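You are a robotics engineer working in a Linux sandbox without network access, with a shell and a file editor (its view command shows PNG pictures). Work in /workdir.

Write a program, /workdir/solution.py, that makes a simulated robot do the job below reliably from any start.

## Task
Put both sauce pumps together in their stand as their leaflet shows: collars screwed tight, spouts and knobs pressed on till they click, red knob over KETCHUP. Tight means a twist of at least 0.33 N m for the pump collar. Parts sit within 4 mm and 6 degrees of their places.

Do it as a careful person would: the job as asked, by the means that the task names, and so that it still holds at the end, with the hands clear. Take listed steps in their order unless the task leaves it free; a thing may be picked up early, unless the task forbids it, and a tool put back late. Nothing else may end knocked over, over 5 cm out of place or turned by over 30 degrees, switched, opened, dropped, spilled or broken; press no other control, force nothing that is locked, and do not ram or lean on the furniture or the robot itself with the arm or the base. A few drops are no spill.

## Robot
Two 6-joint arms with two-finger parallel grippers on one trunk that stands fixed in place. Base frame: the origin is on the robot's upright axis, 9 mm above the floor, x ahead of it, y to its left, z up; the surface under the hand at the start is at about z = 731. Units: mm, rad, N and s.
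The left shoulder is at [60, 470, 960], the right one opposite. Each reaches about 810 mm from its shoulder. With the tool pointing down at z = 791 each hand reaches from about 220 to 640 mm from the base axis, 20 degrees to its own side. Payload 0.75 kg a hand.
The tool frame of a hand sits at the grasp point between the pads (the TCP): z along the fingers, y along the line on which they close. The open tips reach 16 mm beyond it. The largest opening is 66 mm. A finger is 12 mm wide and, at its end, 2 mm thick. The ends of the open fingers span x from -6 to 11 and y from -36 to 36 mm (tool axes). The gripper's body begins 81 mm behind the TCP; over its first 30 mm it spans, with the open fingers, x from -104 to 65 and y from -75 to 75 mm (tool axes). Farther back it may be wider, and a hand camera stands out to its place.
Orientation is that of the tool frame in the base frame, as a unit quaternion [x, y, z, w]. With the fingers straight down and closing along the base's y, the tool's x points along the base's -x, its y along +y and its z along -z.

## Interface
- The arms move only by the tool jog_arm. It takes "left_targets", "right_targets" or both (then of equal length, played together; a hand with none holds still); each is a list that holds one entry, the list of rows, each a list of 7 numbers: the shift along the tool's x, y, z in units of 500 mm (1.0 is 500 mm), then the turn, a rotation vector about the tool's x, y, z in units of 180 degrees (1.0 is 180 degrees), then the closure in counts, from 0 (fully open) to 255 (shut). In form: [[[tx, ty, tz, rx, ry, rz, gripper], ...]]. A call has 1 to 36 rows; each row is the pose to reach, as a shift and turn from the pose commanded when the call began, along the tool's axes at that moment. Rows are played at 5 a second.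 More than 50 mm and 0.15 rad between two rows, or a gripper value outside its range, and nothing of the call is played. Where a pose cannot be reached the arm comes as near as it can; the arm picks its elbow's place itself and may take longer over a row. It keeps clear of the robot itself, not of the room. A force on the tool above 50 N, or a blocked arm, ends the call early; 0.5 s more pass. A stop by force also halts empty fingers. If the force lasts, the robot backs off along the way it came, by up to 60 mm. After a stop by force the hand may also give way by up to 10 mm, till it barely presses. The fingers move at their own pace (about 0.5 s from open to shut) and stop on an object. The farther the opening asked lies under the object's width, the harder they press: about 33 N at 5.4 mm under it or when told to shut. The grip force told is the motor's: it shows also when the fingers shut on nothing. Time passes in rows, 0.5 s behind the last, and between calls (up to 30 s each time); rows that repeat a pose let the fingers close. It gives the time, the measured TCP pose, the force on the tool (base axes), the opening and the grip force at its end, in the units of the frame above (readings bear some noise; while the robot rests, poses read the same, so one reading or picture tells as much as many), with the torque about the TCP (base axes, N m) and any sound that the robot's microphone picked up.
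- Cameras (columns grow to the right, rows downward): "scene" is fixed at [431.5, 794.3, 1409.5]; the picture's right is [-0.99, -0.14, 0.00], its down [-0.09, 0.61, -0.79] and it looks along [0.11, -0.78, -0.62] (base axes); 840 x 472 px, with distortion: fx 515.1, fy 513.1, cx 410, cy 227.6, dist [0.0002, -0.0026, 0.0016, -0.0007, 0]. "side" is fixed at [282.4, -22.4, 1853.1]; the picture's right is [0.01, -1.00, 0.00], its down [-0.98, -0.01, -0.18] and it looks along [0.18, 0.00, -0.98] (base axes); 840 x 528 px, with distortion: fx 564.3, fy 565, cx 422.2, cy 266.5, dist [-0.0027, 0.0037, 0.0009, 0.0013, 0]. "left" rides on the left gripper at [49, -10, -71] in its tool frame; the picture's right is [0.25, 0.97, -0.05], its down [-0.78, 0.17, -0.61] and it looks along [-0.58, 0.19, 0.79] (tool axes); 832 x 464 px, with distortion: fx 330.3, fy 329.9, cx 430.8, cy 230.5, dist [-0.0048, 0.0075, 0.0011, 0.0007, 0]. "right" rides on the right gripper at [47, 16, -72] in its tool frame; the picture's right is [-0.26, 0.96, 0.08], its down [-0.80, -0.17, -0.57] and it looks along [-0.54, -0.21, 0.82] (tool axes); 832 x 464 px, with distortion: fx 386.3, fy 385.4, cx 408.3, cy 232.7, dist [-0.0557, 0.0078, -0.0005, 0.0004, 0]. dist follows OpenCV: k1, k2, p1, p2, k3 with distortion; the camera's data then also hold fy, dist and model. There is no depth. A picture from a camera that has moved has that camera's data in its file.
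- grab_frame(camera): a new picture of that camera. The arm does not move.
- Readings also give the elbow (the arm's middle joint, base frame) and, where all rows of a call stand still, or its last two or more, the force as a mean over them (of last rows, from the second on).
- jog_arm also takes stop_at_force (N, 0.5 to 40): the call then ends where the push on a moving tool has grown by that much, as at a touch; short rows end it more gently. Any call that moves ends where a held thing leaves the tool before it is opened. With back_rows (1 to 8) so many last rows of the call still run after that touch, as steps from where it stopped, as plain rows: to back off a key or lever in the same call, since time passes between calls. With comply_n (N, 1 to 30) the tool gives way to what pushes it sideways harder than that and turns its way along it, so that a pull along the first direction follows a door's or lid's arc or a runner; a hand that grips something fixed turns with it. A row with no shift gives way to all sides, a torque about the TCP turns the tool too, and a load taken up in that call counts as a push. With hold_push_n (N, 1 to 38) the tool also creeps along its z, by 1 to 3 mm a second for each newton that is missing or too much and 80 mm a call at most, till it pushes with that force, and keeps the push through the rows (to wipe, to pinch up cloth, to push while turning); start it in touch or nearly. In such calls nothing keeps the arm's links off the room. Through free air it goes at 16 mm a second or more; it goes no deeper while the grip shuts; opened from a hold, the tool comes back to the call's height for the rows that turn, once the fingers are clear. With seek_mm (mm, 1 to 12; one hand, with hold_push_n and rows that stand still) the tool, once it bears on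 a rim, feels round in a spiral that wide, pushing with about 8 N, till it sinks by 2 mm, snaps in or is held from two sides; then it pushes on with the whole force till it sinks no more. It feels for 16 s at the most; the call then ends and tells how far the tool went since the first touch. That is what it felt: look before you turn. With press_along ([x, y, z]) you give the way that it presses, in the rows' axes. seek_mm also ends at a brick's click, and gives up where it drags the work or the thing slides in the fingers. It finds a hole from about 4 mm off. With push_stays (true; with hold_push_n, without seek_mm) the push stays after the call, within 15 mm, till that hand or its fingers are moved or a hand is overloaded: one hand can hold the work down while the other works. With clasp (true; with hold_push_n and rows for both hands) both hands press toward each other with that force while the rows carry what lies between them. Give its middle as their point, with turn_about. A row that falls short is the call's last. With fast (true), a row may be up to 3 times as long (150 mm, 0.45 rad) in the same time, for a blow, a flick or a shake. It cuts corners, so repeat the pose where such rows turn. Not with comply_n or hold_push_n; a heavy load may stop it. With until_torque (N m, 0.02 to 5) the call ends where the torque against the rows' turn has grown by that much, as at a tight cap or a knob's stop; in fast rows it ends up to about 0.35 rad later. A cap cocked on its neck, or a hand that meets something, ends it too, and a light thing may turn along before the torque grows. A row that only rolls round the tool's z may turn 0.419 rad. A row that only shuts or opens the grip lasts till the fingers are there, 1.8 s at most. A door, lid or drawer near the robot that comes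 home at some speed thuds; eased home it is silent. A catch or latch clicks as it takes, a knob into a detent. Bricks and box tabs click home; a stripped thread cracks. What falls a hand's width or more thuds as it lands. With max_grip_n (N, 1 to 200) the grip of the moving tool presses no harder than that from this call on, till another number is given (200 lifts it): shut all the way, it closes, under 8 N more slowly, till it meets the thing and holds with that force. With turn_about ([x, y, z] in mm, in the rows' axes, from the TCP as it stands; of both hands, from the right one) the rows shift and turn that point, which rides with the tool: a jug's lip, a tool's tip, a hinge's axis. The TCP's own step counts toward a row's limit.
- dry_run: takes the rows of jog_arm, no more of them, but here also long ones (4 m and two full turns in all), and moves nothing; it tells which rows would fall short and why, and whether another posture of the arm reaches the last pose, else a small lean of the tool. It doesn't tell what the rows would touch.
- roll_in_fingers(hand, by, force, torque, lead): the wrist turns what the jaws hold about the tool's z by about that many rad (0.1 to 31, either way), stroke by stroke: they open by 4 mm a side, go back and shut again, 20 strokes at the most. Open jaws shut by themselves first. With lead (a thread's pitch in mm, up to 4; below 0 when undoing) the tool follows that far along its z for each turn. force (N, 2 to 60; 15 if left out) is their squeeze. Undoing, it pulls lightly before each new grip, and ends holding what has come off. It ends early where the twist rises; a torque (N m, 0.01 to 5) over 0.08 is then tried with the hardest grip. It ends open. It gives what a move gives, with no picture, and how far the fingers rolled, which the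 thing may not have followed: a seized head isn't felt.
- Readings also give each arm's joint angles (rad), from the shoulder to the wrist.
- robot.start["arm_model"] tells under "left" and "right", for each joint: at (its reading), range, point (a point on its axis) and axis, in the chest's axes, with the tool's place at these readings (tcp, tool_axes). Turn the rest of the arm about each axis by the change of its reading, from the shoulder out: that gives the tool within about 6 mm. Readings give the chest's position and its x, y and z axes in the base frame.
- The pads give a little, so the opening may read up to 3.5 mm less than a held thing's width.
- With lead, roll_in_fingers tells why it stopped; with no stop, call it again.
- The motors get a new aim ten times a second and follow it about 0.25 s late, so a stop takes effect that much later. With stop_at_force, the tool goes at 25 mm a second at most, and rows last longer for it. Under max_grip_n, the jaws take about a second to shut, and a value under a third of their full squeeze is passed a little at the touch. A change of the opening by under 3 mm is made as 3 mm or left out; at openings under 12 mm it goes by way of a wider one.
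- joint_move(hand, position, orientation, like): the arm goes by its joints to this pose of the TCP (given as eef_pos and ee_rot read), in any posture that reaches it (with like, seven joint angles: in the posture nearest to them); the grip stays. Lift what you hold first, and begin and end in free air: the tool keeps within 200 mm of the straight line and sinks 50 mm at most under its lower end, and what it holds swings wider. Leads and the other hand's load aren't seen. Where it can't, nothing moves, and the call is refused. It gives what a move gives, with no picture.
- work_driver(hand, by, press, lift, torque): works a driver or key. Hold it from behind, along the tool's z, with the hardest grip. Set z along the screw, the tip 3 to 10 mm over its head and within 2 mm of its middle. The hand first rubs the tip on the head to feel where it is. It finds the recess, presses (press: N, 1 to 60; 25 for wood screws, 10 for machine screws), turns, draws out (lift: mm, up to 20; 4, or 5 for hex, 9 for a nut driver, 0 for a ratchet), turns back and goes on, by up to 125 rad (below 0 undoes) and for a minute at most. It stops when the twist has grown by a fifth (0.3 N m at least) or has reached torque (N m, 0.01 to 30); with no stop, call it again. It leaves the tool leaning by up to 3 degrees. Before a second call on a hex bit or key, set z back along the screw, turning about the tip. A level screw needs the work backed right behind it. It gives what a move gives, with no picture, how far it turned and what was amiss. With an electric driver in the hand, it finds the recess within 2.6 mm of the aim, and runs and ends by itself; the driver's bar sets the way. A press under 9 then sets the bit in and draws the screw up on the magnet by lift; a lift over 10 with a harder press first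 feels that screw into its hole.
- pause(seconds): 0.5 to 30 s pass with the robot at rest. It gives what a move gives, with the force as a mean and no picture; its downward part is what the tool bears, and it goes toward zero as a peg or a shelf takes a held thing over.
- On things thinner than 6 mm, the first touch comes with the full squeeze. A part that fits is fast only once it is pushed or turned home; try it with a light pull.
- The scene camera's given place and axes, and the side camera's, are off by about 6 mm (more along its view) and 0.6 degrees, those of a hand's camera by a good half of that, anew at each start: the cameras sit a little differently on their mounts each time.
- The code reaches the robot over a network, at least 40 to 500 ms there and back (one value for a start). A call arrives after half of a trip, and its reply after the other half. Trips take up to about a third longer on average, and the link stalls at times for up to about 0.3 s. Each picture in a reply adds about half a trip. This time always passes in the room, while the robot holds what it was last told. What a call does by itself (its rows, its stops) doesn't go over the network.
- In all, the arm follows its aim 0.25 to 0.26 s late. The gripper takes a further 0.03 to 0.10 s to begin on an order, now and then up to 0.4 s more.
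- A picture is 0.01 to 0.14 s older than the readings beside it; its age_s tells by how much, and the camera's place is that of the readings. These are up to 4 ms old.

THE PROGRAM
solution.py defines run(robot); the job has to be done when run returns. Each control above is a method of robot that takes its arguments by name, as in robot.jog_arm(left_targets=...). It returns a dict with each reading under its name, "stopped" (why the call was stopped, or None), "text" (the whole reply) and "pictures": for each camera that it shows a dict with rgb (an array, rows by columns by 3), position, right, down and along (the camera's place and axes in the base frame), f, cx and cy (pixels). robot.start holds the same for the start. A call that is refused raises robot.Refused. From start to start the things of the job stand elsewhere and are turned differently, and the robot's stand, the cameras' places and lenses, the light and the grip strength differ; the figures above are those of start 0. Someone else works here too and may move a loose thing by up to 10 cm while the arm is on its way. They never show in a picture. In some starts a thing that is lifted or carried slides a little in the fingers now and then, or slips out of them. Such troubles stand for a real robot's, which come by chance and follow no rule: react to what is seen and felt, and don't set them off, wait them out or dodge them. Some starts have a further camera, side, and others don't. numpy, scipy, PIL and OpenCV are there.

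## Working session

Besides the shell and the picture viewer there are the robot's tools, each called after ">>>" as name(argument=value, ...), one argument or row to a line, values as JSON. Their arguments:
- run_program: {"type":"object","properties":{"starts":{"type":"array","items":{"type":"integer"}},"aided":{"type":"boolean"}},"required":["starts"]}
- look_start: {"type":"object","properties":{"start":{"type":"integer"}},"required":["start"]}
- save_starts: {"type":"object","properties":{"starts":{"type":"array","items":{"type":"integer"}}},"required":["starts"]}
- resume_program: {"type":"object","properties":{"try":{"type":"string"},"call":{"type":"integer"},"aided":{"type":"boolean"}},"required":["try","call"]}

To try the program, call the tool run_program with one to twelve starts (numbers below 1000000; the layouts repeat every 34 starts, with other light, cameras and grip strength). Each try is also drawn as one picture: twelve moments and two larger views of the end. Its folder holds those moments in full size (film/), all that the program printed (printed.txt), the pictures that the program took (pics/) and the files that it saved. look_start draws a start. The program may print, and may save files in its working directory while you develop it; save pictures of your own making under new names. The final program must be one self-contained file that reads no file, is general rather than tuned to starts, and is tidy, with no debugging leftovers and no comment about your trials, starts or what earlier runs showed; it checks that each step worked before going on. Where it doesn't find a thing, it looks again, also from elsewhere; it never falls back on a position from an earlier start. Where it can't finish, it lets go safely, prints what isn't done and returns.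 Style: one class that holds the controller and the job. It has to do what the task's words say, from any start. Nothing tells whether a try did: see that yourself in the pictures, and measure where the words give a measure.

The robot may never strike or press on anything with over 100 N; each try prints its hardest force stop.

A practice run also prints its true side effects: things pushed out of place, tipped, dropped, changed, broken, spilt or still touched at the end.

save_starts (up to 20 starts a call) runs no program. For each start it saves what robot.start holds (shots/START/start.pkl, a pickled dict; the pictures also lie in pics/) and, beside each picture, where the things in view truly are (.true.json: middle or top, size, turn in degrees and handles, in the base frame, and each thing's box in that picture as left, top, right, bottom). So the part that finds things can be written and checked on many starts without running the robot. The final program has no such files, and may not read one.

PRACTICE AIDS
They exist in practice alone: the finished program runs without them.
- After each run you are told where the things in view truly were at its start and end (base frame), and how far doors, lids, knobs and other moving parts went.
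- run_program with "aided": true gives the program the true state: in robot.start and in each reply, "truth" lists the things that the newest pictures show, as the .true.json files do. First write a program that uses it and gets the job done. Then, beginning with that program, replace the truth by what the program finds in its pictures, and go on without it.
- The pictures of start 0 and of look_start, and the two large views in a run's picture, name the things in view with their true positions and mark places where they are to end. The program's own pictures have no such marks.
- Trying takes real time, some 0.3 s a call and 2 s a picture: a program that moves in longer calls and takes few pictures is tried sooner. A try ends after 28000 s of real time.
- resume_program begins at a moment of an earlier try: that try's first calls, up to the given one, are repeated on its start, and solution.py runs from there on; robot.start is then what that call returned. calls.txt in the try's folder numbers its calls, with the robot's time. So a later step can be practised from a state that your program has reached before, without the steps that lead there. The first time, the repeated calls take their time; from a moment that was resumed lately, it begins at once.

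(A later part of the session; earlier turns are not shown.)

```bash
cd /workdir && cat code/h_job.py code/z_end.py
```

```text
    # ---------------------------------------------------------------------------------------------- finding

    def find_stand(self, pictures):
        """Places the stand by the pictures, then each camera by the stand."""
        tops = []
        for picture in pictures.values():
            view, C = develop(self.net, picture), camera_pose(picture)
            rays = rays_through(view, *np.nonzero((view.labels == L.rim) | (view.labels == L.well))) @ C[:3, :3].T
            points = C[:3, 3] + rays * (830 - C[2, 3]) / rays[:, 2:]
            tops.append(points[self.random.random(len(rays)) < (norm(points - C[:3, 3]) / view.focal / 2) ** 2])
        tops = np.concatenate(tops)
        tops = tops[norm(tops[:, :2]) < 900]
        if len(tops) < 50:
            return False
        self.mat.T = pose(at=np.median(tops, 0) - 80 * Z)
        self.loosen(self.mat, (.03, .03, 5, 20, 20, 10))
        return any([self.take_in({name: pictures[name]}) for name in sorted(pictures, reverse=True)])

    def look_round(self, arm):
        """Takes views of a hand's side of the table."""
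        for x, y in ((-170, 70), (10, 190), (-160, 300), (-20, 380)):
            if self.watch(arm, apply(self.mat.T, (x, y * SIDE[arm.hand], 30)), rise=65, nearest=280):
                self.look(arm.hand)

    def survey(self):
        """Finds the stand and all the parts."""
        if not self.find_stand(self.pictures(*self.cameras)):
            for arm in self.arms:
                self.drive(arm, joint_line([self.angles(arm), self.angles(arm) - [0, .1, 0, 0, .1, 0]]))
            raise RuntimeError("the stand is not to be seen")
        for arm in self.arms:
            self.look_round(arm)
        for kind in sorted(KINDS.values(), key=lambda kind: -kind.shape.radius):
            for _ in kind.bays:
                self.find(self.add_part(kind, np.zeros(6)), self.views)
        self.ketchup = max((1, -1), key=lambda side: self.redness(self.stand, L.ketchup, side))
        self.surveyed = True
        return True

    def seek(self, part):
        """Looks for a part that is not where it was: round that place, then all over the table, and closely at each hint of it."""
        def by_distance(T):
            return sorted(self.arms, key=lambda arm: norm(self.in_world(self.mat, T)[:3, 3] - arm.shoulder))

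        def fit_near(T, distance):
            arm = by_distance(T)[0]
            if self.watch(arm, apply(self.in_world(self.mat, T), part.kind.shape.middle), rise=65, nearest=distance):
                self.look(arm.hand)
            return self.find(part, self.views[-1:])

        was, part.known, self.views = part.T, False, []
        self.look(*(name for name in self.cameras if name not in HANDS))
        if fit_near(was, 300) > PLAIN:
            return
        for arm in [None] + by_distance(was):
            if arm:
                self.look_round(arm)
            if self.find(part, self.views) > PLAIN:
                return
            part.known = False
            hints = [poses[0] for poses in self.guesses(part.kind, self.views) if poses]
            if any(fit_near(T, 160 + 1.3 * part.kind.shape.radius) for T in hints[:2]):
                return
        self.find(part, self.views)

    # --------------------------------------------------------------------------------------------- handling

    def approach(self, arm, part, holds, number):
        """Brings the fingers round a part for one of its grips, by what the hand's camera sees; gives the tool's pose."""
        kind, grip, opening = part.kind, self.grips_of(holds)[number], holds.openings[[number]]
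        planned = self.holds(arm, part, self.pose_of(part)[None], grip[None], opening, 35)[1][0, 0]
        arm.opening, arm.release, arm.grasp = opening[0] * self.scale, opening, holds.widths[number] * self.scale
        self.make_room(arm, self.reach(arm, planned[None], np.zeros(6))[0])
        self.travel(arm, self.reach(arm, backed(planned, 45), np.zeros(6))[0])
        for back in (16, 0):
            if part.bay is None:
                self.lay(part, 1 + back / 8)
            else:
                self.stir(part)
            part.known = self.inspect(part, arm.hand) or part.bay is not None
            tool = nearest_like(kind, self.pose_of(part), planned @ inverse(grip), self.scale) @ grip
            if not part.known or span(tool, planned, 50) > 9:
                raise RuntimeError(f"the {kind.name} has moved")
            free = np.isfinite(self.crowding(tool[None], opening, self.obstacles(part), lenient=True)[0])
            if not (free and self.close_in(arm, backed(tool, back), 1.3 + back / 12)):
                raise RuntimeError(f"the way to the {kind.name} is blocked")
        return tool

    def pick(self, arm, part, number):
        """Takes a part with one of its grips and lifts it."""
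        tool = self.approach(arm, part, part.kind.holds, number)
        slip = gap(np.eye(4), inverse(self.pose_of(arm.tool)) @ tool) * [0, 1, 0, 1, 0, 1]
        self.open_to(arm, 0)
        arm.held, arm.tries, part.parent = part, 0, arm.tool
        part.T = nudged(np.eye(4), slip) @ inverse(self.grips_of(part.kind.holds)[number])
        self.loosen(part, (2, 5, 2, 1.5, .7, 1.5))
        self.check_grip(arm)
        self.glide(arm, shifted(tool, 35 * Z))
        self.check_held(arm, arm.hand)

    def grips_well(self, arm):
        return max(arm.grasp - 5, .6) < arm.width < arm.grasp + 3

    def check_grip(self, arm):
        if not self.grips_well(arm):
            raise RuntimeError(f"the {arm.held.kind.name} is not in the grip")

    def check_held(self, arm, *cameras):
        self.check_grip(arm)
        if not self.inspect(arm.held, *cameras):
            raise RuntimeError(f"the {arm.held.kind.name} has slid in the grip")

    def withdraw(self, arm):
        """Opens the hand and draws it back."""
        arm.held, arm.squeeze = None, FULL_SQUEEZE
        self.open_to(arm, max(arm.release[0] * self.scale, arm.width + 6))
        self.glide(arm, backed(self.pose_of(arm.tool), 42))

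    def carry(self, arm, places, height):
        """Takes the held part to so many mm over the best of some places; gives its pose there and the arm's postures."""
        part = arm.held
        costs, tools = self.holds(arm, part, places, inverse(part.T)[None], arm.release, height, lenient=True)
        if not np.isfinite(costs.min()):
            raise RuntimeError(f"the {part.kind.name} sits badly in the hand")
        tool = tools[costs.argmin(), 0]
        postures = self.reach(arm, shifted(tool, np.outer([height, height / 2, 0], Z)), np.zeros(6))[0]
        self.make_room(arm, postures)
        self.travel(arm, postures[0])
        self.loosen(part, (1.5, 3, 1.5, 1, .7, 1), .7)
        self.check_grip(arm)
        return tool @ part.T, postures

    def set_down(self, arm, spots):
        """Lays the held part down on the best of some spots."""
        part, kind = arm.held, arm.held.kind
        spot = self.carry(arm, spots, 26)[0]
        if kind.name == "spout" and spot[2, 2] > .9:
            holder = self.landmarks[4 if self.in_frame(self.mat, spot)[1, 3] > 0 else 9]
            self.lower_in(arm, Record(kind=kind, bay=0, host=holder, T=self.in_frame(self.mat, spot)))
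        else:
            self.inspect(part, arm.hand)
            self.close_in(arm, nearest_like(kind, spot, self.pose_of(part), self.scale) @ inverse(part.T), 2, 6)
        self.hang(part, self.mat, (3, 3, 3, 2, 2, 2))
        self.withdraw(arm)
        part.known = self.inspect(part, arm.hand)
        self.lay(part, 1)

    def recover(self):
        """After trouble, lets go of what the hands do not hold well and draws them out of tight places."""
        for arm in self.arms:
            part, here = arm.held, self.pose_of(arm.tool)
            if part and not self.grips_well(arm):
                if arm.width > 1.2 and here[2, 3] > self.mat.T[2, 3] + 25 and self.inspect(part, arm.hand):
                    arm.grasp = arm.width
                else:
                    self.hang(part, self.mat, np.zeros(6))
                    part.T, part.known, arm.held = shifted(part.T, -part.T[2, 3] * Z), False, None
            if arm.opening == 0 and not arm.held:
                self.withdraw(arm)
                continue
            ways = np.array([shifted(here, by * Z) if arm.held else backed(here, by / 2) for by in range(0, 101, 20)])
            room = self.room(ways, self.load(arm), self.obstacles(), 8).min(0)
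            if room.argmax():
                self.glide(arm, ways[room.argmax()])

    # ------------------------------------------------------------------------------------------- assembling

    def berth(self, kind, bay):
        """Where a kind of part belongs in a bay: the part that takes it, and its pose there."""
        return Record(kind=kind, bay=bay, host=self.seated.get((kind.host, bay), self.stand), T=pose(at=kind.seat * [1, bay, 1]))

    def over(self, berth, height=0):
        """The pose of a part on its way in, so many mm over its berth.

        High up, a collar goes by the top of the plunger. The grate leans, to leave room for a finger at the stand's wall.
        """
        kind, aside = berth.kind, np.zeros(3)
        T = self.in_world(berth.host, shifted(berth.T, kind.mouth * Z))
        T = pose(aligning(T[:3, 2], self.mat.T[:3, 2]) @ T[:3, :3], T[:3, 3])
        if kind.name == "collar":
            top = self.in_world(self.seated["plunger", berth.bay], pose(at=73 * Z))
            aside = (inverse(T) @ top)[:3, 3] * [1, 1, 0] * np.interp(height, [24, 34], [0, 1])
        T = T @ pose(at=aside + (height - kind.mouth) * self.scale * Z)
        return T @ swung(np.eye(4), about(Y, -20 * DEG), -21.5 * self.scale * X) if kind.name == "grate" else T

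    def stir(self, frame):
        """Allows for the play of a seated part and of those that it sits in."""
        while frame is not self.mat:
            rocking = .1 * (frame.parent is not self.mat)
            self.P[frame.slot, frame.slot] += np.diag(np.r_[np.array([rocking, rocking, .5]) * DEG, .5, .5, rocking] ** 2)
            frame = frame.parent

    def lower_in(self, arm, berth):
        """Lines the held part up over a berth and lowers it in, a push fit only into the mouth; gives the cameras used."""
        part, kind, tight = arm.held, berth.kind, berth.bay and berth.kind.force

        def goal(height):
            return nearest_like(kind, self.over(berth, height), planned @ part.T, self.scale)

        def tool_at(height):
            return goal(height) @ inverse(part.T)

        def miss(height):
            return gap(self.pose_of(part), goal(height))[3:]

        def has_entered(height):
            self.loosen(part, (2, 4, 2, 1, .5, 1), .6)
            self.check_held(arm, *cameras)
            return apply(self.pose_of(part) - goal(height), kind.shape.V[kind.shape.V[:, 2] < 2])[:, 2].max() < 3.3

        def coax(height):
            self.wiggle(arm, shifted(self.pose_of(arm.tool), miss(height).clip(-5, 5)))
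            if tight and miss(height)[2] < -1.5:
                self.press(arm, shifted(self.pose_of(arm.tool), miss(height)), kind.force)

        def enter(mouth):
            for _ in range(3):
                self.close_in(arm, tool_at(mouth + 4), 1)
                self.check_held(arm, *cameras)
                if norm(miss(mouth + 4)[:2]) < 1.2:
                    break
            height = max(mouth - 7, kind.drop)
            self.glide(arm, tool_at(height), 3)
            if miss(height)[2] > -3.5 and (kind.name == "ball" or has_entered(height)):
                return True
            coax(height)
            return has_entered(height)

        place, postures = self.carry(arm, self.over(berth, kind.drop)[None], kind.mouth - kind.drop + 14)
        planned, point = place @ inverse(part.T), self.over(berth, kind.mouth)[:3, 3]
        watched = norm(point - arm.other.shoulder) < 900 and self.watch(arm.other, point, postures, 30 if berth.bay else 55)
        cameras = [arm.hand, arm.other.hand] if watched else [arm.hand]
        self.stir(berth.host)
        self.check_held(arm, *cameras)
        for mouth in (kind.mouth - 23, 22.3) if kind.name == "collar" else (kind.mouth,):
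            if not any(enter(mouth) for _ in range(3)):
                raise RuntimeError(f"the {kind.name} does not go in")
        if not (tight or self.close_in(arm, tool_at(kind.drop), 2, 7)):
            coax(kind.drop)
            self.close_in(arm, tool_at(kind.drop), 2, 7)
            if norm(miss(kind.drop)[:2]) > 5:
                raise RuntimeError(f"the {kind.name} is pushed aside")
        return cameras

    def insert(self, arm, berth):
        """Puts the held part in; a push fit is pressed at least hard enough to stay."""
        part, kind = arm.held, berth.kind
        part.clicks = self.clicks
        cameras = self.lower_in(arm, berth)
        way, arm.held = gap(self.pose_of(part), self.over(berth, kind.drop))[3:], None
        self.seat(part, berth, shifted(berth.T, kind.drop * Z * (kind.proud > 3)))
        self.loosen(part, (1.5, 1.5, 2, 1, 1, 3))
        if kind.force:
            self.press(arm, shifted(self.pose_of(arm.tool), way), kind.force)
        self.withdraw(arm)
        self.check_seat(part, *cameras)

    def seat(self, part, berth, T):
        part.T, part.parent, part.bay, part.known = T, berth.host, berth.bay, True
        self.seated[berth.kind.name, berth.bay] = part

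    def pose_in(self, berth, part):
        """The pose of a part in the host of a berth, if it lies there; else None."""
        kind = berth.kind
        T, level = nearest_like(kind, self.in_frame(berth.host, self.pose_of(part)), berth.T), pose(at=min(kind.mouth, 2 * kind.shape.middle[2]) * Z * (not kind.pushes))
        miss = gap(berth.T @ level, T @ level)
        self.robot.say("pose_in", kind.name, miss / ([DEG] * 3 + [1] * 3), part.fit)
        straight = norm(miss[:2]) < (16 if kind.proud > 3 else 4) * DEG and abs(miss[2]) < (20 if kind.proud > 3 else 6) * DEG
        return T if straight and norm(miss[3:5]) < 4.5 and -6 < miss[5] < kind.proud else None

    def check_seat(self, part, *cameras):
        """Makes sure that a part lies in its berth; what is hidden in the barrel must not show anywhere near."""
        kind, berth = part.kind, self.berth(part.kind, part.bay)
        self.stir(berth.host)
        shows = self.inspect(part, *cameras)
        if kind.name in ("ball", "spring"):
            astray = (self.find(part, self.views[-len(cameras):]) > PLAIN
                      and norm((self.pose_of(part) - self.over(berth, kind.mouth))[:3, 3]) < 150)
            T = self.pose_in(berth, part) if astray else berth.T
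        else:
            T = self.pose_in(berth, part) if shows or self.find(part, self.views[-len(cameras):]) else None
        if T is None:
            self.hang(part, self.mat, (2, 2, 2, 1, 1, 1))
            self.seated.pop((kind.name, part.bay)).bay = None
            raise RuntimeError(f"the {kind.name} is not in its place")
        part.T, part.parent, part.known = T, berth.host, True
        part.home = {"plunger": T[2, 3] - kind.seat[2] < 2, "collar": False}.get(kind.name, not kind.pushes or self.clicks > part.clicks)

    def press(self, arm, home, most):
        """Pushes the tool down to a pose, harder whenever it is held up, until a click is heard or the push is at its most."""
        def height():
            return (self.pose_of(arm.tool) - home)[2, 3]

        clicks, force, lead = self.clicks, 4, 0
        while self.clicks == clicks and height() > 0 and force <= most:
            was = height()
            self.glide(arm, shifted(home, max(was - lead, 0) * Z), 3, -force * Z)
            force, lead = (force, 5) if was - height() > 1.5 else (force + 6, 0)
        self.glide(arm, shifted(home, height() * Z), push=0 * Z)

    def push_home(self, part):
        """Presses a push fit that has been put in: a plunger down on its spring, the others until they click."""
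        kind, pushes = part.kind, part.kind.pushes
        costs = [self.holds(arm, part, self.pose_of(part)[None], self.grips_of(pushes), pushes.openings, 35)[0][0]
                 + pushes.costs for arm in self.arms]
        if not np.isfinite(np.min(costs)):
            raise RuntimeError(f"the {kind.name} cannot be reached")
        hand, number = np.unravel_index(np.argmin(costs), np.shape(costs))
        arm = self.arms[hand]
        tool = self.approach(arm, part, pushes, number)
        arm.opening = 0
        self.press(arm, shifted(tool, (kind.seat[2] - part.T[2, 3] - 8) * Z), 40)
        self.withdraw(arm)
        self.loosen(part, (1.5, 1.5, 1, .7, .7, 3))
        self.check_seat(part, arm.hand)

    def widest_swing(self, collar):
        """The arm, the grip and the first and last azimuth of the widest swing round a collar's axis."""
        axis, found = pose(at=self.over(self.berth(collar.kind, collar.bay), 4)[:3, 3]), []
        for arm, (tips, *_) in itertools.product(self.arms, grips((0, 0, 15), 0, tilts=range(20, 91, 5), beyond=10, play=0)):
            grip = stretched(tips, self.scale) @ pose(at=-TIPS)
            azimuths = np.arctan2(*(axis[:3, 3] - arm.shoulder)[1::-1]) + np.arange(70, -71, -4) * DEG
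            tools = axis @ pose(about(Z, azimuths)) @ grip
            q, margin = self.reach(arm, tools, BENT)
            room = self.room(shifted(tools, -4 * Z), hand_balls(58 * self.scale), self.obstacles(collar), 9).min(0)
            ends = np.flatnonzero(np.diff(np.r_[False, (margin > .02) & (q[:, 4] > .27) & (room > 2), False]))
            found += [(b - a + q[a:b, 4].min(), Record(arm=arm, grip=grip, first=azimuths[a], last=azimuths[b - 1]))
                      for a, b in ends.reshape(-1, 2) if b - a > 4]
        if not found:
            raise RuntimeError("the collar cannot be reached")
        return max(found, key=lambda swing: swing[0])[1]

    def screw(self, collar):
        """Turns a collar down, stroke by stroke, until it is tight.

        It is run down with so light a grip that the fingers slide at the thread's end, before the stand would turn along.
        When it resists or sinks no more, the full grip turns it by small steps and the twist is read after each.
        """
        swing, pivot = self.widest_swing(collar), self.pose_of(collar)[:3, 3]
        arm, first, last = swing.arm, swing.first, swing.last

        def tool_at(azimuth):
            return pose(about(Z, azimuth), pivot) @ swing.grip

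        def height():
            return collar.T[2, 3] - collar.kind.seat[2]

        def sweep(start, end, squeeze=0):
            arm.opening, arm.squeeze = 0 if squeeze else 58 * self.scale, squeeze or FULL_SQUEEZE
            self.drive(arm, self.trace(arm, tool_at(start + (end - start) * eased(abs(end - start) / .115))),
                       -2 * Z if squeeze else None)
            self.robot.say("sweep", round((end - start) / DEG), squeeze, arm.moment[2], arm.force, arm.width, gap(tool_at(end), self.pose_of(arm.tool))[2:] / ([DEG] + [1] * 3))
            return arm.moment[2]

        def wrench(start):
            twists = []
            while len(twists) < (8 if max(twists, default=0) > .22 else 3) and max(twists, default=0) < VERY_TIGHT:
                twists.append(sweep(start, start - 2.5 * DEG, FULL_SQUEEZE))
                start -= 2.5 * DEG
            return start, max(twists) > TIGHT

        arm.opening, arm.release = 58 * self.scale, np.array([58])
        middle = np.clip(np.arctan2(*(pivot - arm.shoulder)[1::-1]), last + 15 * DEG, first - 10 * DEG)
        self.make_room(arm, self.reach(arm, tool_at(np.linspace(first, last, 5)), BENT)[0])
        self.travel(arm, self.reach(arm, backed(tool_at(middle), 30), BENT)[0])
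        self.look(arm.hand)
        pivot, azimuth, turned, heights, stalled, tight = self.pose_of(collar)[:3, 3], middle, 0, {}, False, False
        self.close_in(arm, tool_at(middle), 1.3)
        while turned < 10 * np.pi and not tight:
            heights[turned] = height()
            if height() < 2.2:
                first, last = min(first, middle + 36 * DEG), max(last, middle - 30 * DEG)
            sweep(azimuth, first)
            twist, azimuth, turned = sweep(first, last, 24 if stalled else 12), last, turned + first - last
            strain = twist + norm(gap(tool_at(last), self.pose_of(arm.tool))[3:5]) / 30
            self.stir(collar.parent)
            self.loosen(collar, (1, 1, 0, .5, .5, 1.2))
            self.look(arm.hand)
            pivot[2] = self.pose_of(collar)[2, 3]
            stalled = any(turned - then > 2.5 and was - height() < .45 for then, was in heights.items())
            self.robot.say("collar", round(turned / 2 / np.pi, 2), collar.T[:3, 3] - collar.kind.seat, self.pose_of(collar)[:3, 3] - pivot, collar.fit, "stand", self.stand.T[:2, 3], round(heading(self.stand.T) / DEG, 1))
            if height() < 3 and (stalled or strain > .17 + .06 * height()):
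                sweep(last, middle + 10 * DEG)
                azimuth, tight = wrench(middle + 10 * DEG)
        self.withdraw(arm)
        self.loosen(self.stand, (0, 0, 2, 3, 3, 0), .5)
        self.loosen(collar, (1.5, 1.5, 0, .7, .7, 2))
        self.check_seat(collar, arm.hand)
        collar.home = tight and height() < 3

    def choose(self, berth):
        """The loose part for a berth: one that already lies on it, else the one on its side, or the knob in its colour."""
        def merit(part):
            if berth.kind.name == "knob":
                return (part.red if part.known else .3) * berth.bay * self.ketchup
            return part.known, norm((self.pose_of(part) - self.over(berth))[:2, 3]) < 50, part.T[1, 3] * berth.bay

        parts = [part for part in self.parts if part.kind is berth.kind and part.bay is None]
        for part in parts:
            if not part.known:
                self.seek(part)
        part = max(parts, key=merit)
        if not part.known or any(other.picks and not other.known for other in parts):
            raise RuntimeError(f"the {berth.kind.name} is not to be seen")
        return part

    def fetch(self, berth):
        """Picks up the part for a berth, unless it turns out to lie there."""
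        part, kind = self.choose(berth), berth.kind
        T, part.clicks = self.pose_in(berth, part), self.clicks
        if T is not None:
            part.home = kind.proud < 3
            return self.seat(part, berth, T)
        part.picks += 1
        plan = self.plan(part, self.over(berth, kind.drop), 2 + 2 * part.picks)
        if not np.isfinite(plan.cost):
            part.known = False
            raise RuntimeError(f"the {kind.name} cannot be reached")
        plan.arm.spot = plan.spot
        return self.pick(plan.arm, part, plan.grip)

    def advance(self, berth):
        """One step toward having a part home in a berth, from the state that things are in; tells whether it is home."""
        kind, key = berth.kind, (berth.kind.name, berth.bay)
        part, place = self.seated.get(key), self.over(berth, kind.mouth)[:3, 3]
        arm = min(self.arms, key=lambda arm: (not arm.held, norm(place - arm.shoulder)))
        if arm.held:
            arm.tries += 1
            if arm.tries > 2:
                self.set_down(arm, self.spots(arm.held))
            elif arm.spot is None:
                self.insert(arm, berth)
            else:
                self.set_down(arm, arm.spot[None])
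        elif not part:
            self.fetch(berth)
        elif kind.name == "collar":
            self.screw(part)
        elif kind.pushes:
            self.push_home(part)
        elif self.watch(arm, place, rise=50):
            self.check_seat(part, arm.hand)
        return key in self.seated and self.seated[key].home

    def leave(self):
        """Lays down what the hands still hold and takes them clear."""
        for arm in self.arms:
            if arm.held:
                self.set_down(arm, self.spots(arm.held))
            self.park(arm)
        return True

    def persist(self, times, step, *arguments):
        """Repeats a step until it tells that it is done, clearing up after each trouble."""
        troubles = RuntimeError, ValueError, self.robot.Refused
        for _ in range(times):
            try:
                if step(*arguments):
                    return True
            except troubles as trouble:
                print("Trouble:", str(trouble)[:80])
                with contextlib.suppress(*troubles):
                    self.recover()
        return False

    def steps(self):
        """The kinds of part and their bays, in the leaflet's order."""
        return [(kind, bay) for kind in KINDS.values() for bay in sorted(kind.bays, key=lambda bay: bay * self.mat.T[1, 3])]

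    def put_in(self, kind, bay):
        return self.persist(20, self.advance, self.berth(kind, bay))

    def run(self):
        ready = self.persist(4, self.survey)
        left = list(itertools.dropwhile(lambda step: ready and self.put_in(*step), self.steps()))
        if ready and not self.persist(4, self.leave):
            print("The hands could not be taken clear.")
        print("Not done: " + ", ".join(kind.name for kind, _ in left) if left else "Both pumps are put together.")

def run(robot):
    PumpAssembly(robot).run()
```

```bash
cd /workdir && cat code/f_move.py code/g_plan.py
```

```text
    # ----------------------------------------------------------------------------------------------- moving

    def note_pose(self, arm, reading, q):
        arm.reading, arm.q = reading, joints(arm.shoulder, reading, q)[0] if abs(q[4]) > .05 else q

    def listen(self, reply):
        self.clicks += any(sound in reply.get("text", "").partition("heard")[2] for sound in ("click", "snap"))
        return reply

    def note(self, reply):
        for arm in self.arms:
            at, quaternion, angles, arm.width, arm.force, arm.moment = (np.array(reply[f"{arm.hand}_{name}"]) for name in (
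                "eef_pos", "ee_rot", "joint angles", "gripper_width", "contact_force", "moment"))
            self.note_pose(arm, pose(Rotation.from_quat(quaternion).as_matrix(), at),
                           np.delete(angles, 2) * np.where([1, 0, 0, 1, 0, 1], -SIDE[arm.hand], 1))
        self.moves += 1
        self.listen(reply)

    def play(self, arm, aims):
        """Sets the fingers, then commands the tool through poses."""
        rows, arm.last_opening = [arm.aim] * (1 + 2 * (arm.opening != arm.last_opening)), arm.opening
        for aim in aims:
            last, step = rows[-1], gap(rows[-1], aim)
            count = int(max(norm(step[:3]) / .14, norm(step[3:]) / 47)) + 1
            rows += [nudged(last, step * (k + 1) / count) for k in range(count)]
        while len(rows) > 1:
            steps = gap(np.eye(4), inverse(arm.aim) @ np.array(rows[1:37]))
            steps = steps[np.cumsum(norm(steps[:, :3]) > 2.9) == 0]
            targets = np.c_[steps[:, 3:] / 500, steps[:, :3] / np.pi, [round(255 - 255 * arm.opening / WIDE_OPEN)] * len(steps)]
            reply = self.robot.jog_arm(**{f"{arm.hand}_targets": [targets.tolist()]}, max_grip_n=arm.squeeze)
            self.note(reply)
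            rows = rows[len(steps):]
            arm.aim = rows[0]
            if reply["stopped"] or "out of reach" in reply["text"] or norm((arm.aim - arm.reading)[:3, 3]) > 80:
                for each in self.arms:
                    each.aim, each.in_step = each.reading, False
                raise RuntimeError(f"the {arm.hand} arm was {reply['stopped'] or 'left short of its aim'}")

    def drive(self, arm, path, push=None):
        """Takes the joints along a path, making up for sag and friction; in touch, with a push (N) at the tips."""
        if not arm.in_step:
            self.hop(arm, arm.q)
        path = np.array(path) - self.offsets[arm.slot]
        (sag, play), steps, ways = sag_and_play(path), np.diff(np.r_[arm.q[None], path], axis=0), [np.zeros(6)]
        moving = np.abs(steps).sum(0) > LEAST_MOVE
        for step in steps:
            ways.append(np.clip(ways[-1] + 2 * step / LEAST_MOVE, -1, 1) * moving)
        aims = path - sag + ways[1:] * play + arm.trim
        if push is not None:
            aims += [np.r_[np.cross(apply(links(arm.shoulder, q)[3], TIPS), push), push] @ joint_twists(arm.shoulder, q)
                     / STIFFNESS for q in path]
        self.play(arm, links(arm.shoulder, np.r_[aims, aims[-1:]])[3])
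        if push is None and abs(arm.q[4]) > .15:
            free = span(links(arm.shoulder, path[-1])[3], arm.reading, 100) < 4
            arm.trim = np.clip(.85 * arm.trim + .3 * (path[-1] - arm.q) * moving * free, -.25 * DEG, .25 * DEG)

    def reach(self, arm, T, near=None):
        return joints(arm.shoulder, T @ inverse(arm.tool.T), self.angles(arm) if near is None else near)

    def trace(self, arm, tools):
        """The joint angles that take the tool on through a row of poses."""
        path = [self.angles(arm)]
        for T in tools:
            path.append(self.reach(arm, T, path[-1])[0].clip(JOINT_LOW - .06, JOINT_HIGH + .06))
        if span(links(arm.shoulder, path[-1])[3] @ arm.tool.T, tools[-1]) > 1 + span(tools[0], tools[-1]) / 8:
            raise RuntimeError(f"the {arm.hand} arm does not reach that far")
        return path[1:]

    def glide(self, arm, T, pace=10, push=None):
        """Moves the tool in a straight line, by about so many mm a row; gives the step that is then missing."""
        here = self.pose_of(arm.tool)
        self.drive(arm, self.trace(arm, nudged(here, np.outer(eased(span(here, T) / pace), gap(here, T)))), push)
        return gap(self.pose_of(arm.tool), T)

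    def close_in(self, arm, T, within=1., pace=10):
        """Glides and corrects until the tool is within so many mm of the pose; tells whether the way was free."""
        for _ in range(4):
            missing = self.glide(arm, T, pace)
            if norm(missing[3:]) > 7 or norm(missing * [60, 60, 60, 1, 1, .5]) < within:
                break
        return norm(missing[3:]) < 3.5

    def wiggle(self, arm, T):
        """Presses lightly toward a pose while the tool circles, so that a part slips off a rim and into its hole."""
        angles = np.arange(18) * .8
        circle = np.c_[np.cos(angles), np.sin(angles), 0 * angles] * np.interp(angles, [0, 10, angles[-1]], [1, 3, 0])[:, None]
        self.drive(arm, self.trace(arm, shifted(T, circle)), -Z)

    def open_to(self, arm, opening):
        arm.opening = min(opening, WIDE_OPEN)
        self.play(arm, [])

    def room(self, tools, balls, obstacles, far):
        """For each solid and each tool pose, how far it stays from balls that ride with the tool, up to far."""
        groups = np.pad(balls, ((0, -len(balls) % 16), (0, 0)), "edge").reshape(-1, 16, 4).astype("f")
        centres, found = groups[..., :3].mean(1), [np.full(len(tools), far, "f")]
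        reach = (norm(groups[..., :3] - centres[:, None]) + groups[..., 3]).max(1) + far
        for shape, W, size in obstacles:
            M = (inverse(W) @ tools / size).astype("f")
            coarse = apply(M, centres).astype("f")
            for body in SOLIDS[shape]:
                i, j = np.nonzero(distance_to(body, coarse) * size < reach)
                if len(i):
                    points = groups[j, :, :3] @ M[i, :3, :3].swapaxes(1, 2) + M[i, None, :3, 3]
                    found.append(found[0].copy())
                    np.minimum.at(found[-1], i, (distance_to(body, points) * size - groups[j, :, 3]).min(1))
        return np.array(found)

    def obstacles(self, but=None):
        return [("platform", np.eye(4), 1), ("ground", self.pose_of(self.mat), self.scale)] + [
            (frame.shape, self.pose_of(frame), self.scale) for frame in self.frames
            if frame.shape in SOLIDS and frame.known and frame is not but and not (frame.parent and frame.parent.arm)]

    def load(self, arm):
        """Balls round a hand and what it holds, in the tool's frame."""
        balls = hand_balls(max(arm.width, arm.opening))
        if arm.held:
            balls = np.r_[balls, np.insert(apply(scaled(arm.held.T, self.scale), arm.held.kind.cloud), 3, 3, axis=1)]
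        return balls

    def apart(self, arm, path, others):
        """For each posture of an arm, how far it stays from the other arm in any of its postures."""
        found = []
        for one, postures in ((arm, path), (arm.other, others)):
            balls = [(0, 0, -5, 40), (0, 40, -70, 55), (0, -40, -70, 55), (40, 0, -90, 42), (-70, 0, -120, 50),
                     (0, 0, -135, 50), (0, 0, -200, 55)]
            if one.held:
                balls.append((*apply(one.held.T, one.held.kind.shape.middle), one.held.kind.shape.radius))
            balls, (_, fore, _, tool) = np.array(balls), links(one.shoulder, np.array(postures))
            found += [np.concatenate([apply(tool, balls[:, :3]), apply(fore, np.outer([60, 150, 230], X))], 1),
                      np.r_[balls[:, 3], 55, 55, 55]]
        own, radii, theirs, their_radii = found
        return (norm(own[:, :, None, None] - theirs) - radii[:, None, None] - their_radii).min((1, 2, 3))

    def routes(self, arm, start, goal):
        """Ways from one posture to another, the plainest first."""
        def raised(q, height):
            tool = links(arm.shoulder, q)[3][:3, 3]
            return q - np.eye(6)[1] * max(height - tool[2], 0) / max(norm(tool - arm.shoulder), 300)

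        heights = links(arm.shoulder, np.array([start, goal]))[3][:, 2, 3]
        for height in heights.min() + np.array([0, 30, 60, 100, 140, 190, 250, 320]):
            yield [start, raised(start, height), raised((start + goal) / 2, height), raised(goal, height), goal]
        for number in range(60):
            via = [raised(q, height + self.random.uniform(20, 200)) + self.random.normal(0, number / 300, 6)
                   for q, height in zip((start, goal), heights)]
            between = arm.parked + self.random.random() * ((via[0] + via[1]) / 2 - arm.parked)
            yield np.clip([start, via[0], between, via[1], goal], JOINT_LOW + [0, 0, .35, 0, 0, 0], JOINT_HIGH)

    def travel(self, arm, goal):
        """Takes an arm to a posture on a way that keeps clear of everything; the other arm makes room."""
        start, balls, obstacles, best = self.angles(arm), self.load(arm), self.obstacles(), (-np.inf,)
        if norm(goal - start) < .01:
            return
        for stops in self.routes(arm, start, goal):
            path = joint_line(stops, .018)
            tools = links(arm.shoulder, path)[3]
            room, way = self.room(tools, balls, obstacles, 30).min(0), np.r_[0, np.cumsum(span(tools[1:], tools[:-1], 100))]
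            need = np.minimum(min(room[0], 8) - 2 + .2 * way, min(room[-1], 8) - 2 + .2 * (way[-1] - way)).clip(None, 28)
            best = max(best, ((room - need).min(), path, tools, room), key=lambda found: found[0])
            if best[0] >= 0:
                break
        _, path, tools, room = best
        if room.min() < min(room[0], room[-1], 5) - 2:
            raise RuntimeError(f"the {arm.hand} arm finds no free way")
        gaps = self.apart(arm, path, [self.angles(arm.other)])
        if gaps.min() < min(gaps[0] - 3, 15) and goal is not arm.parked:
            self.park(arm.other)
        changes = np.diff(path, axis=0)
        stretched_wrist = (np.abs(path[1:, 4]) < .2) & (norm(changes[:, 3:]) > .003)
        cuts = np.diff(stretched_wrist) | stretched_wrist[1:] & (norm(np.diff(changes, axis=0)) > .01)
        for leg in np.split(np.arange(len(changes)), np.flatnonzero(cuts) + 1):
            if stretched_wrist[leg[0]]:
                with contextlib.suppress(self.robot.Refused):
                    self.hop(arm, path[leg[-1] + 1] - self.offsets[arm.slot])
                    continue
            self.cruise(arm, path[leg[0]:leg[-1] + 2], room[leg[0]:leg[-1] + 2])

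    def cruise(self, arm, path, room):
        """Drives along a path, slowly at its ends and where there is little room."""
        tools = links(arm.shoulder, path)[3]
        steps = np.maximum(span(tools[1:], tools[:-1], 335), 200 * np.abs(np.diff(path, axis=0)).max(1)) + 1e-6
        way = np.cumsum(steps) - steps / 2
        pace = np.minimum(5 * np.sqrt(np.minimum(way, steps.sum() - way)), 5 + 1.3 * np.minimum(room[1:], room[:-1]).clip(0))
        rows = np.r_[0, np.cumsum(steps / pace)]
        marks = np.linspace(0, rows[-1], int(rows[-1]) + 2)[1:]
        self.drive(arm, np.transpose([np.interp(marks, rows, angles) for angles in path.T]))

    def hop(self, arm, q):
        """An absolute move by the joints: it passes a stretched wrist, and afterward the commanded pose is known exactly."""
        aim = links(arm.shoulder, q - sag_and_play(q)[0])[3]
        like = np.insert(q * np.where([1, 0, 0, 1, 0, 1], -SIDE[arm.hand], 1), 2, 0)
        self.note(self.robot.joint_move(hand=arm.hand, position=aim[:3, 3].tolist(), like=like.tolist(),
                                        orientation=Rotation.from_matrix(aim[:3, :3]).as_quat().tolist()))
        arm.aim, arm.in_step = aim, span(links(arm.shoulder, q)[3], arm.reading) < 30
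        if not arm.in_step:
            raise RuntimeError(f"the {arm.hand} arm was held up")

    def park(self, arm):
        self.travel(arm, arm.parked)

    def make_room(self, arm, postures):
        if self.apart(arm, postures, [self.angles(arm.other)]).min() < 15:
            self.park(arm.other)

    def watch(self, arm, point, others=(), rise=30, nearest=170):
        """Puts a hand where its camera sees a point from about so many degrees above, clear of the other's postures."""
        radial, others = np.arctan2(*(point - arm.shoulder)[1::-1]), [*others, self.angles(arm.other)]
        aside, above, distance = (grid.ravel() for grid in np.meshgrid(
            np.arange(-60, 61, 15), np.arange(15, 76, 10), nearest + np.array([0, 40, 90, 160])))
        R = tool_axes(radial + aside * DEG, (52 - above) * DEG)
        eyes = point - R @ arm.mount[:3, 2] * distance[:, None]
        postures, margin = self.reach(arm, pose(R, eyes - R @ arm.mount[:3, 3]), np.zeros(6))
        cost = np.abs(aside) / 40 + np.abs(above - rise) / 15 + distance / 60 + 99 * (margin < .03)
        arm.opening, tools = WIDE_OPEN, links(arm.shoulder, postures)[3]
        cost += 99 * (self.room(tools, self.load(arm), self.obstacles(), 30).min(0) < 28)
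        cost += (99 if len(others) > 1 else 2) * (self.apart(arm, postures, others) < 18)
        ring = point + 14 * np.array([X, Y, -X, -Y, 0 * Z])
        bodies = [(MESHES[shape], scaled(W, size)) for shape, W, size in self.obstacles() if shape in MESHES]
        bodies += [(MESHES["finger"], self.pose_of(finger)) for finger in arm.other.fingers]
        for k in np.argsort(cost)[:30]:
            to_camera = inverse(tools[k] @ arm.mount)
            points = apply(to_camera, ring)
            cost[k] += (cast([(shape, to_camera @ W) for shape, W in bodies], points / points[:, 2:])[0]
                        < points[:, 2] - 30).sum() + self.random.random() / 2 - 9
        if cost.min() > 50:
            return False
        self.travel(arm, postures[cost.argmin()])
        return True

    # --------------------------------------------------------------------------------------------- planning

    def grips_of(self, holds):
        return stretched(holds.tips, self.scale) @ pose(at=-TIPS)

    def crowding(self, tools, openings, obstacles, lenient=False):
        """The cost of being near to things, at tool poses and on the way there."""
        cost = np.zeros(len(tools))
        for back, opening in itertools.product((0, 14, 34), np.unique(openings)):
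            i = np.flatnonzero((openings == opening) & np.isfinite(cost))
            room = self.room(backed(tools[i], back), hand_balls(opening * self.scale), obstacles, 12)
            cost[i] = np.maximum(cost[i], np.where(room < .5 - 2 * lenient, np.inf,
                                                   8 * np.exp(-room.clip(-2) / 2.5) - .06).sum(0))
        return cost

    def strain(self, arm, tools, lift, lenient=False):
        """The cost of tool poses to an arm that must also lift them and draw them back."""
        cost, i = np.full(len(tools), np.inf), np.flatnonzero(tools[:, 2, 2] < .1)
        i = i[norm(tools[i, :3, 3] - HAND * tools[i, :3, 2] - arm.shoulder) < norm(UPPER_ARM) + FOREARM]
        q, margin = joints(arm.shoulder, tools[i])
        moved, margins = joints(arm.shoulder, np.array([shifted(tools[i], lift * Z), backed(tools[i], 45)]), q)
        margin, bend = np.minimum(margin, margins.min(0)), (np.r_[q[None], moved][..., 4] * np.sign(q[:, 4])).min(0)
        cost[i] = np.where(margin < -.03 * lenient, np.inf, 1.5 * np.exp(-margin.clip(-1) / .06) + 6 * np.exp(-bend.clip(0) / .14)
                           + .15 * (q[:, 3] ** 2 + q[:, 5] ** 2) + 2 * (1 + tools[i, 2, 2]) ** 2)
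        return cost

    def holds(self, arm, part, places, grips, openings, lift, lenient=False):
        """For each place of a part and each grip, the least cost of holding it so, and the tool's pose."""
        tools = places[:, None, None] @ stretched(part.kind.likes, self.scale) @ grips[:, None]
        shape, tools = tools.shape[:3], tools.reshape(-1, 4, 4)
        cost = self.strain(arm, tools, lift, lenient)
        i = np.flatnonzero(np.isfinite(cost))
        cost[i] += self.crowding(tools[i], np.broadcast_to(openings[:, None], shape).ravel()[i], self.obstacles(part),
                                 lenient)
        best = cost.reshape(shape).argmin(2) + np.arange(0, len(cost), shape[2]).reshape(shape[:2])
        return cost[best], tools[best]

    def spots(self, part):
        """Poses in which a part can be laid down for a new grip or the other hand: in the open, a spout also in a holder."""
        kind, mat, obstacles = part.kind, self.pose_of(self.mat), self.obstacles(part)

        def room(poses, balls, *ignored):
            things = [thing for thing in obstacles if thing[0] not in ("ground", *ignored)]
            return self.room(mat @ stretched(poses, self.scale), np.insert(balls, 3, 0, axis=1), things, rim + 70).min(0)

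        points = np.array(list(itertools.product(range(-290, 100, 15), range(-400, 401, 20), [0.])))
        points[:, 2], rim = self.ground(points), min(kind.shape.radius, 65) + 12
        points = points[np.ptp(self.ground(points[:, None] + rim * np.array([X, Y, -X, -Y, 0 * Z])), axis=1) == 0]
        openness = room(pose(at=points), np.outer([10, 60], Z))
        points = points[np.unique([(norm(apply(mat, points)[:, :2] - wish) - 5 * openness).argmin()
                                   for wish in ((340, 0), (380, 260), (380, -260))])]
        poses = np.array([pose(about(Z, azimuth * DEG), point) @ rest for point in points
                          for rest in kind.rests[:2 if kind.turns == ROUND or kind.name == "spout" else 1]
                          for azimuth in range(0, 360 // kind.turns if abs(rest[2, 2]) > .99 else 360, 30)])
        poses = poses[(np.ptp(self.ground(apply(poses, kind.cloud)), axis=1) == 0) & (room(poses, kind.cloud) > 15)]
        if kind.name == "spout":
            upright = np.array([pose(about(Z, azimuth * DEG), (x, y, 0)) for x, y, *_ in HOLDERS[3::5]
                                for azimuth in range(0, 360, 30)])
            poses = np.r_[poses, upright[room(upright, kind.cloud, "mat") > 10]]
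        return mat @ stretched(poses, self.scale)

    def plan(self, part, goal, patience):
        """The cost, the arm and the grip for taking a part, and the spot where it has to be laid down first, if any."""
        kind, grips, openings = part.kind, self.grips_of(part.kind.holds), part.kind.holds.openings
        own = kind.holds.costs + self.crowding(grips, openings, [(kind.name, np.eye(4), self.scale)]) / 2

        def costs(places, lift, wanted):
            found = np.full((len(places), 2, len(grips)), np.inf)
            for number, arm in enumerate(self.arms):
                i = np.flatnonzero(np.isfinite(np.broadcast_to(wanted, (2, len(grips)))[number]))
                if len(i) and len(places):
                    found[:, number, i] = self.holds(arm, part, places, grips[i], openings[i], lift)[0]
            return found

        start = costs(self.pose_of(part)[None], 35, own)[0] + own
        end = costs(goal[None], kind.mouth - kind.drop + 14, own)[0]
        totals, spots = (start + end)[None], []
        if not totals.min() < start.min() + (end + own).min() + patience and np.isfinite(start.min() + end.min()):
            spots = self.spots(part)
            for wanted in (np.minimum(start, end), own):
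                between, onward = costs(spots, 30, wanted), end
                for _ in range(3):
                    via = between + (between + own + onward).min((1, 2), keepdims=True) + patience
                    onward = np.minimum(end, via.min(0, initial=np.inf))
                totals = start + np.r_[end[None], via]
                if totals.min() < 30 + patience:
                    break
        spot, number, grip = np.unravel_index(totals.argmin(), totals.shape)
        return Record(cost=totals.min(), arm=self.arms[number], grip=grip, spot=spots[spot - 1] if spot else None)
```

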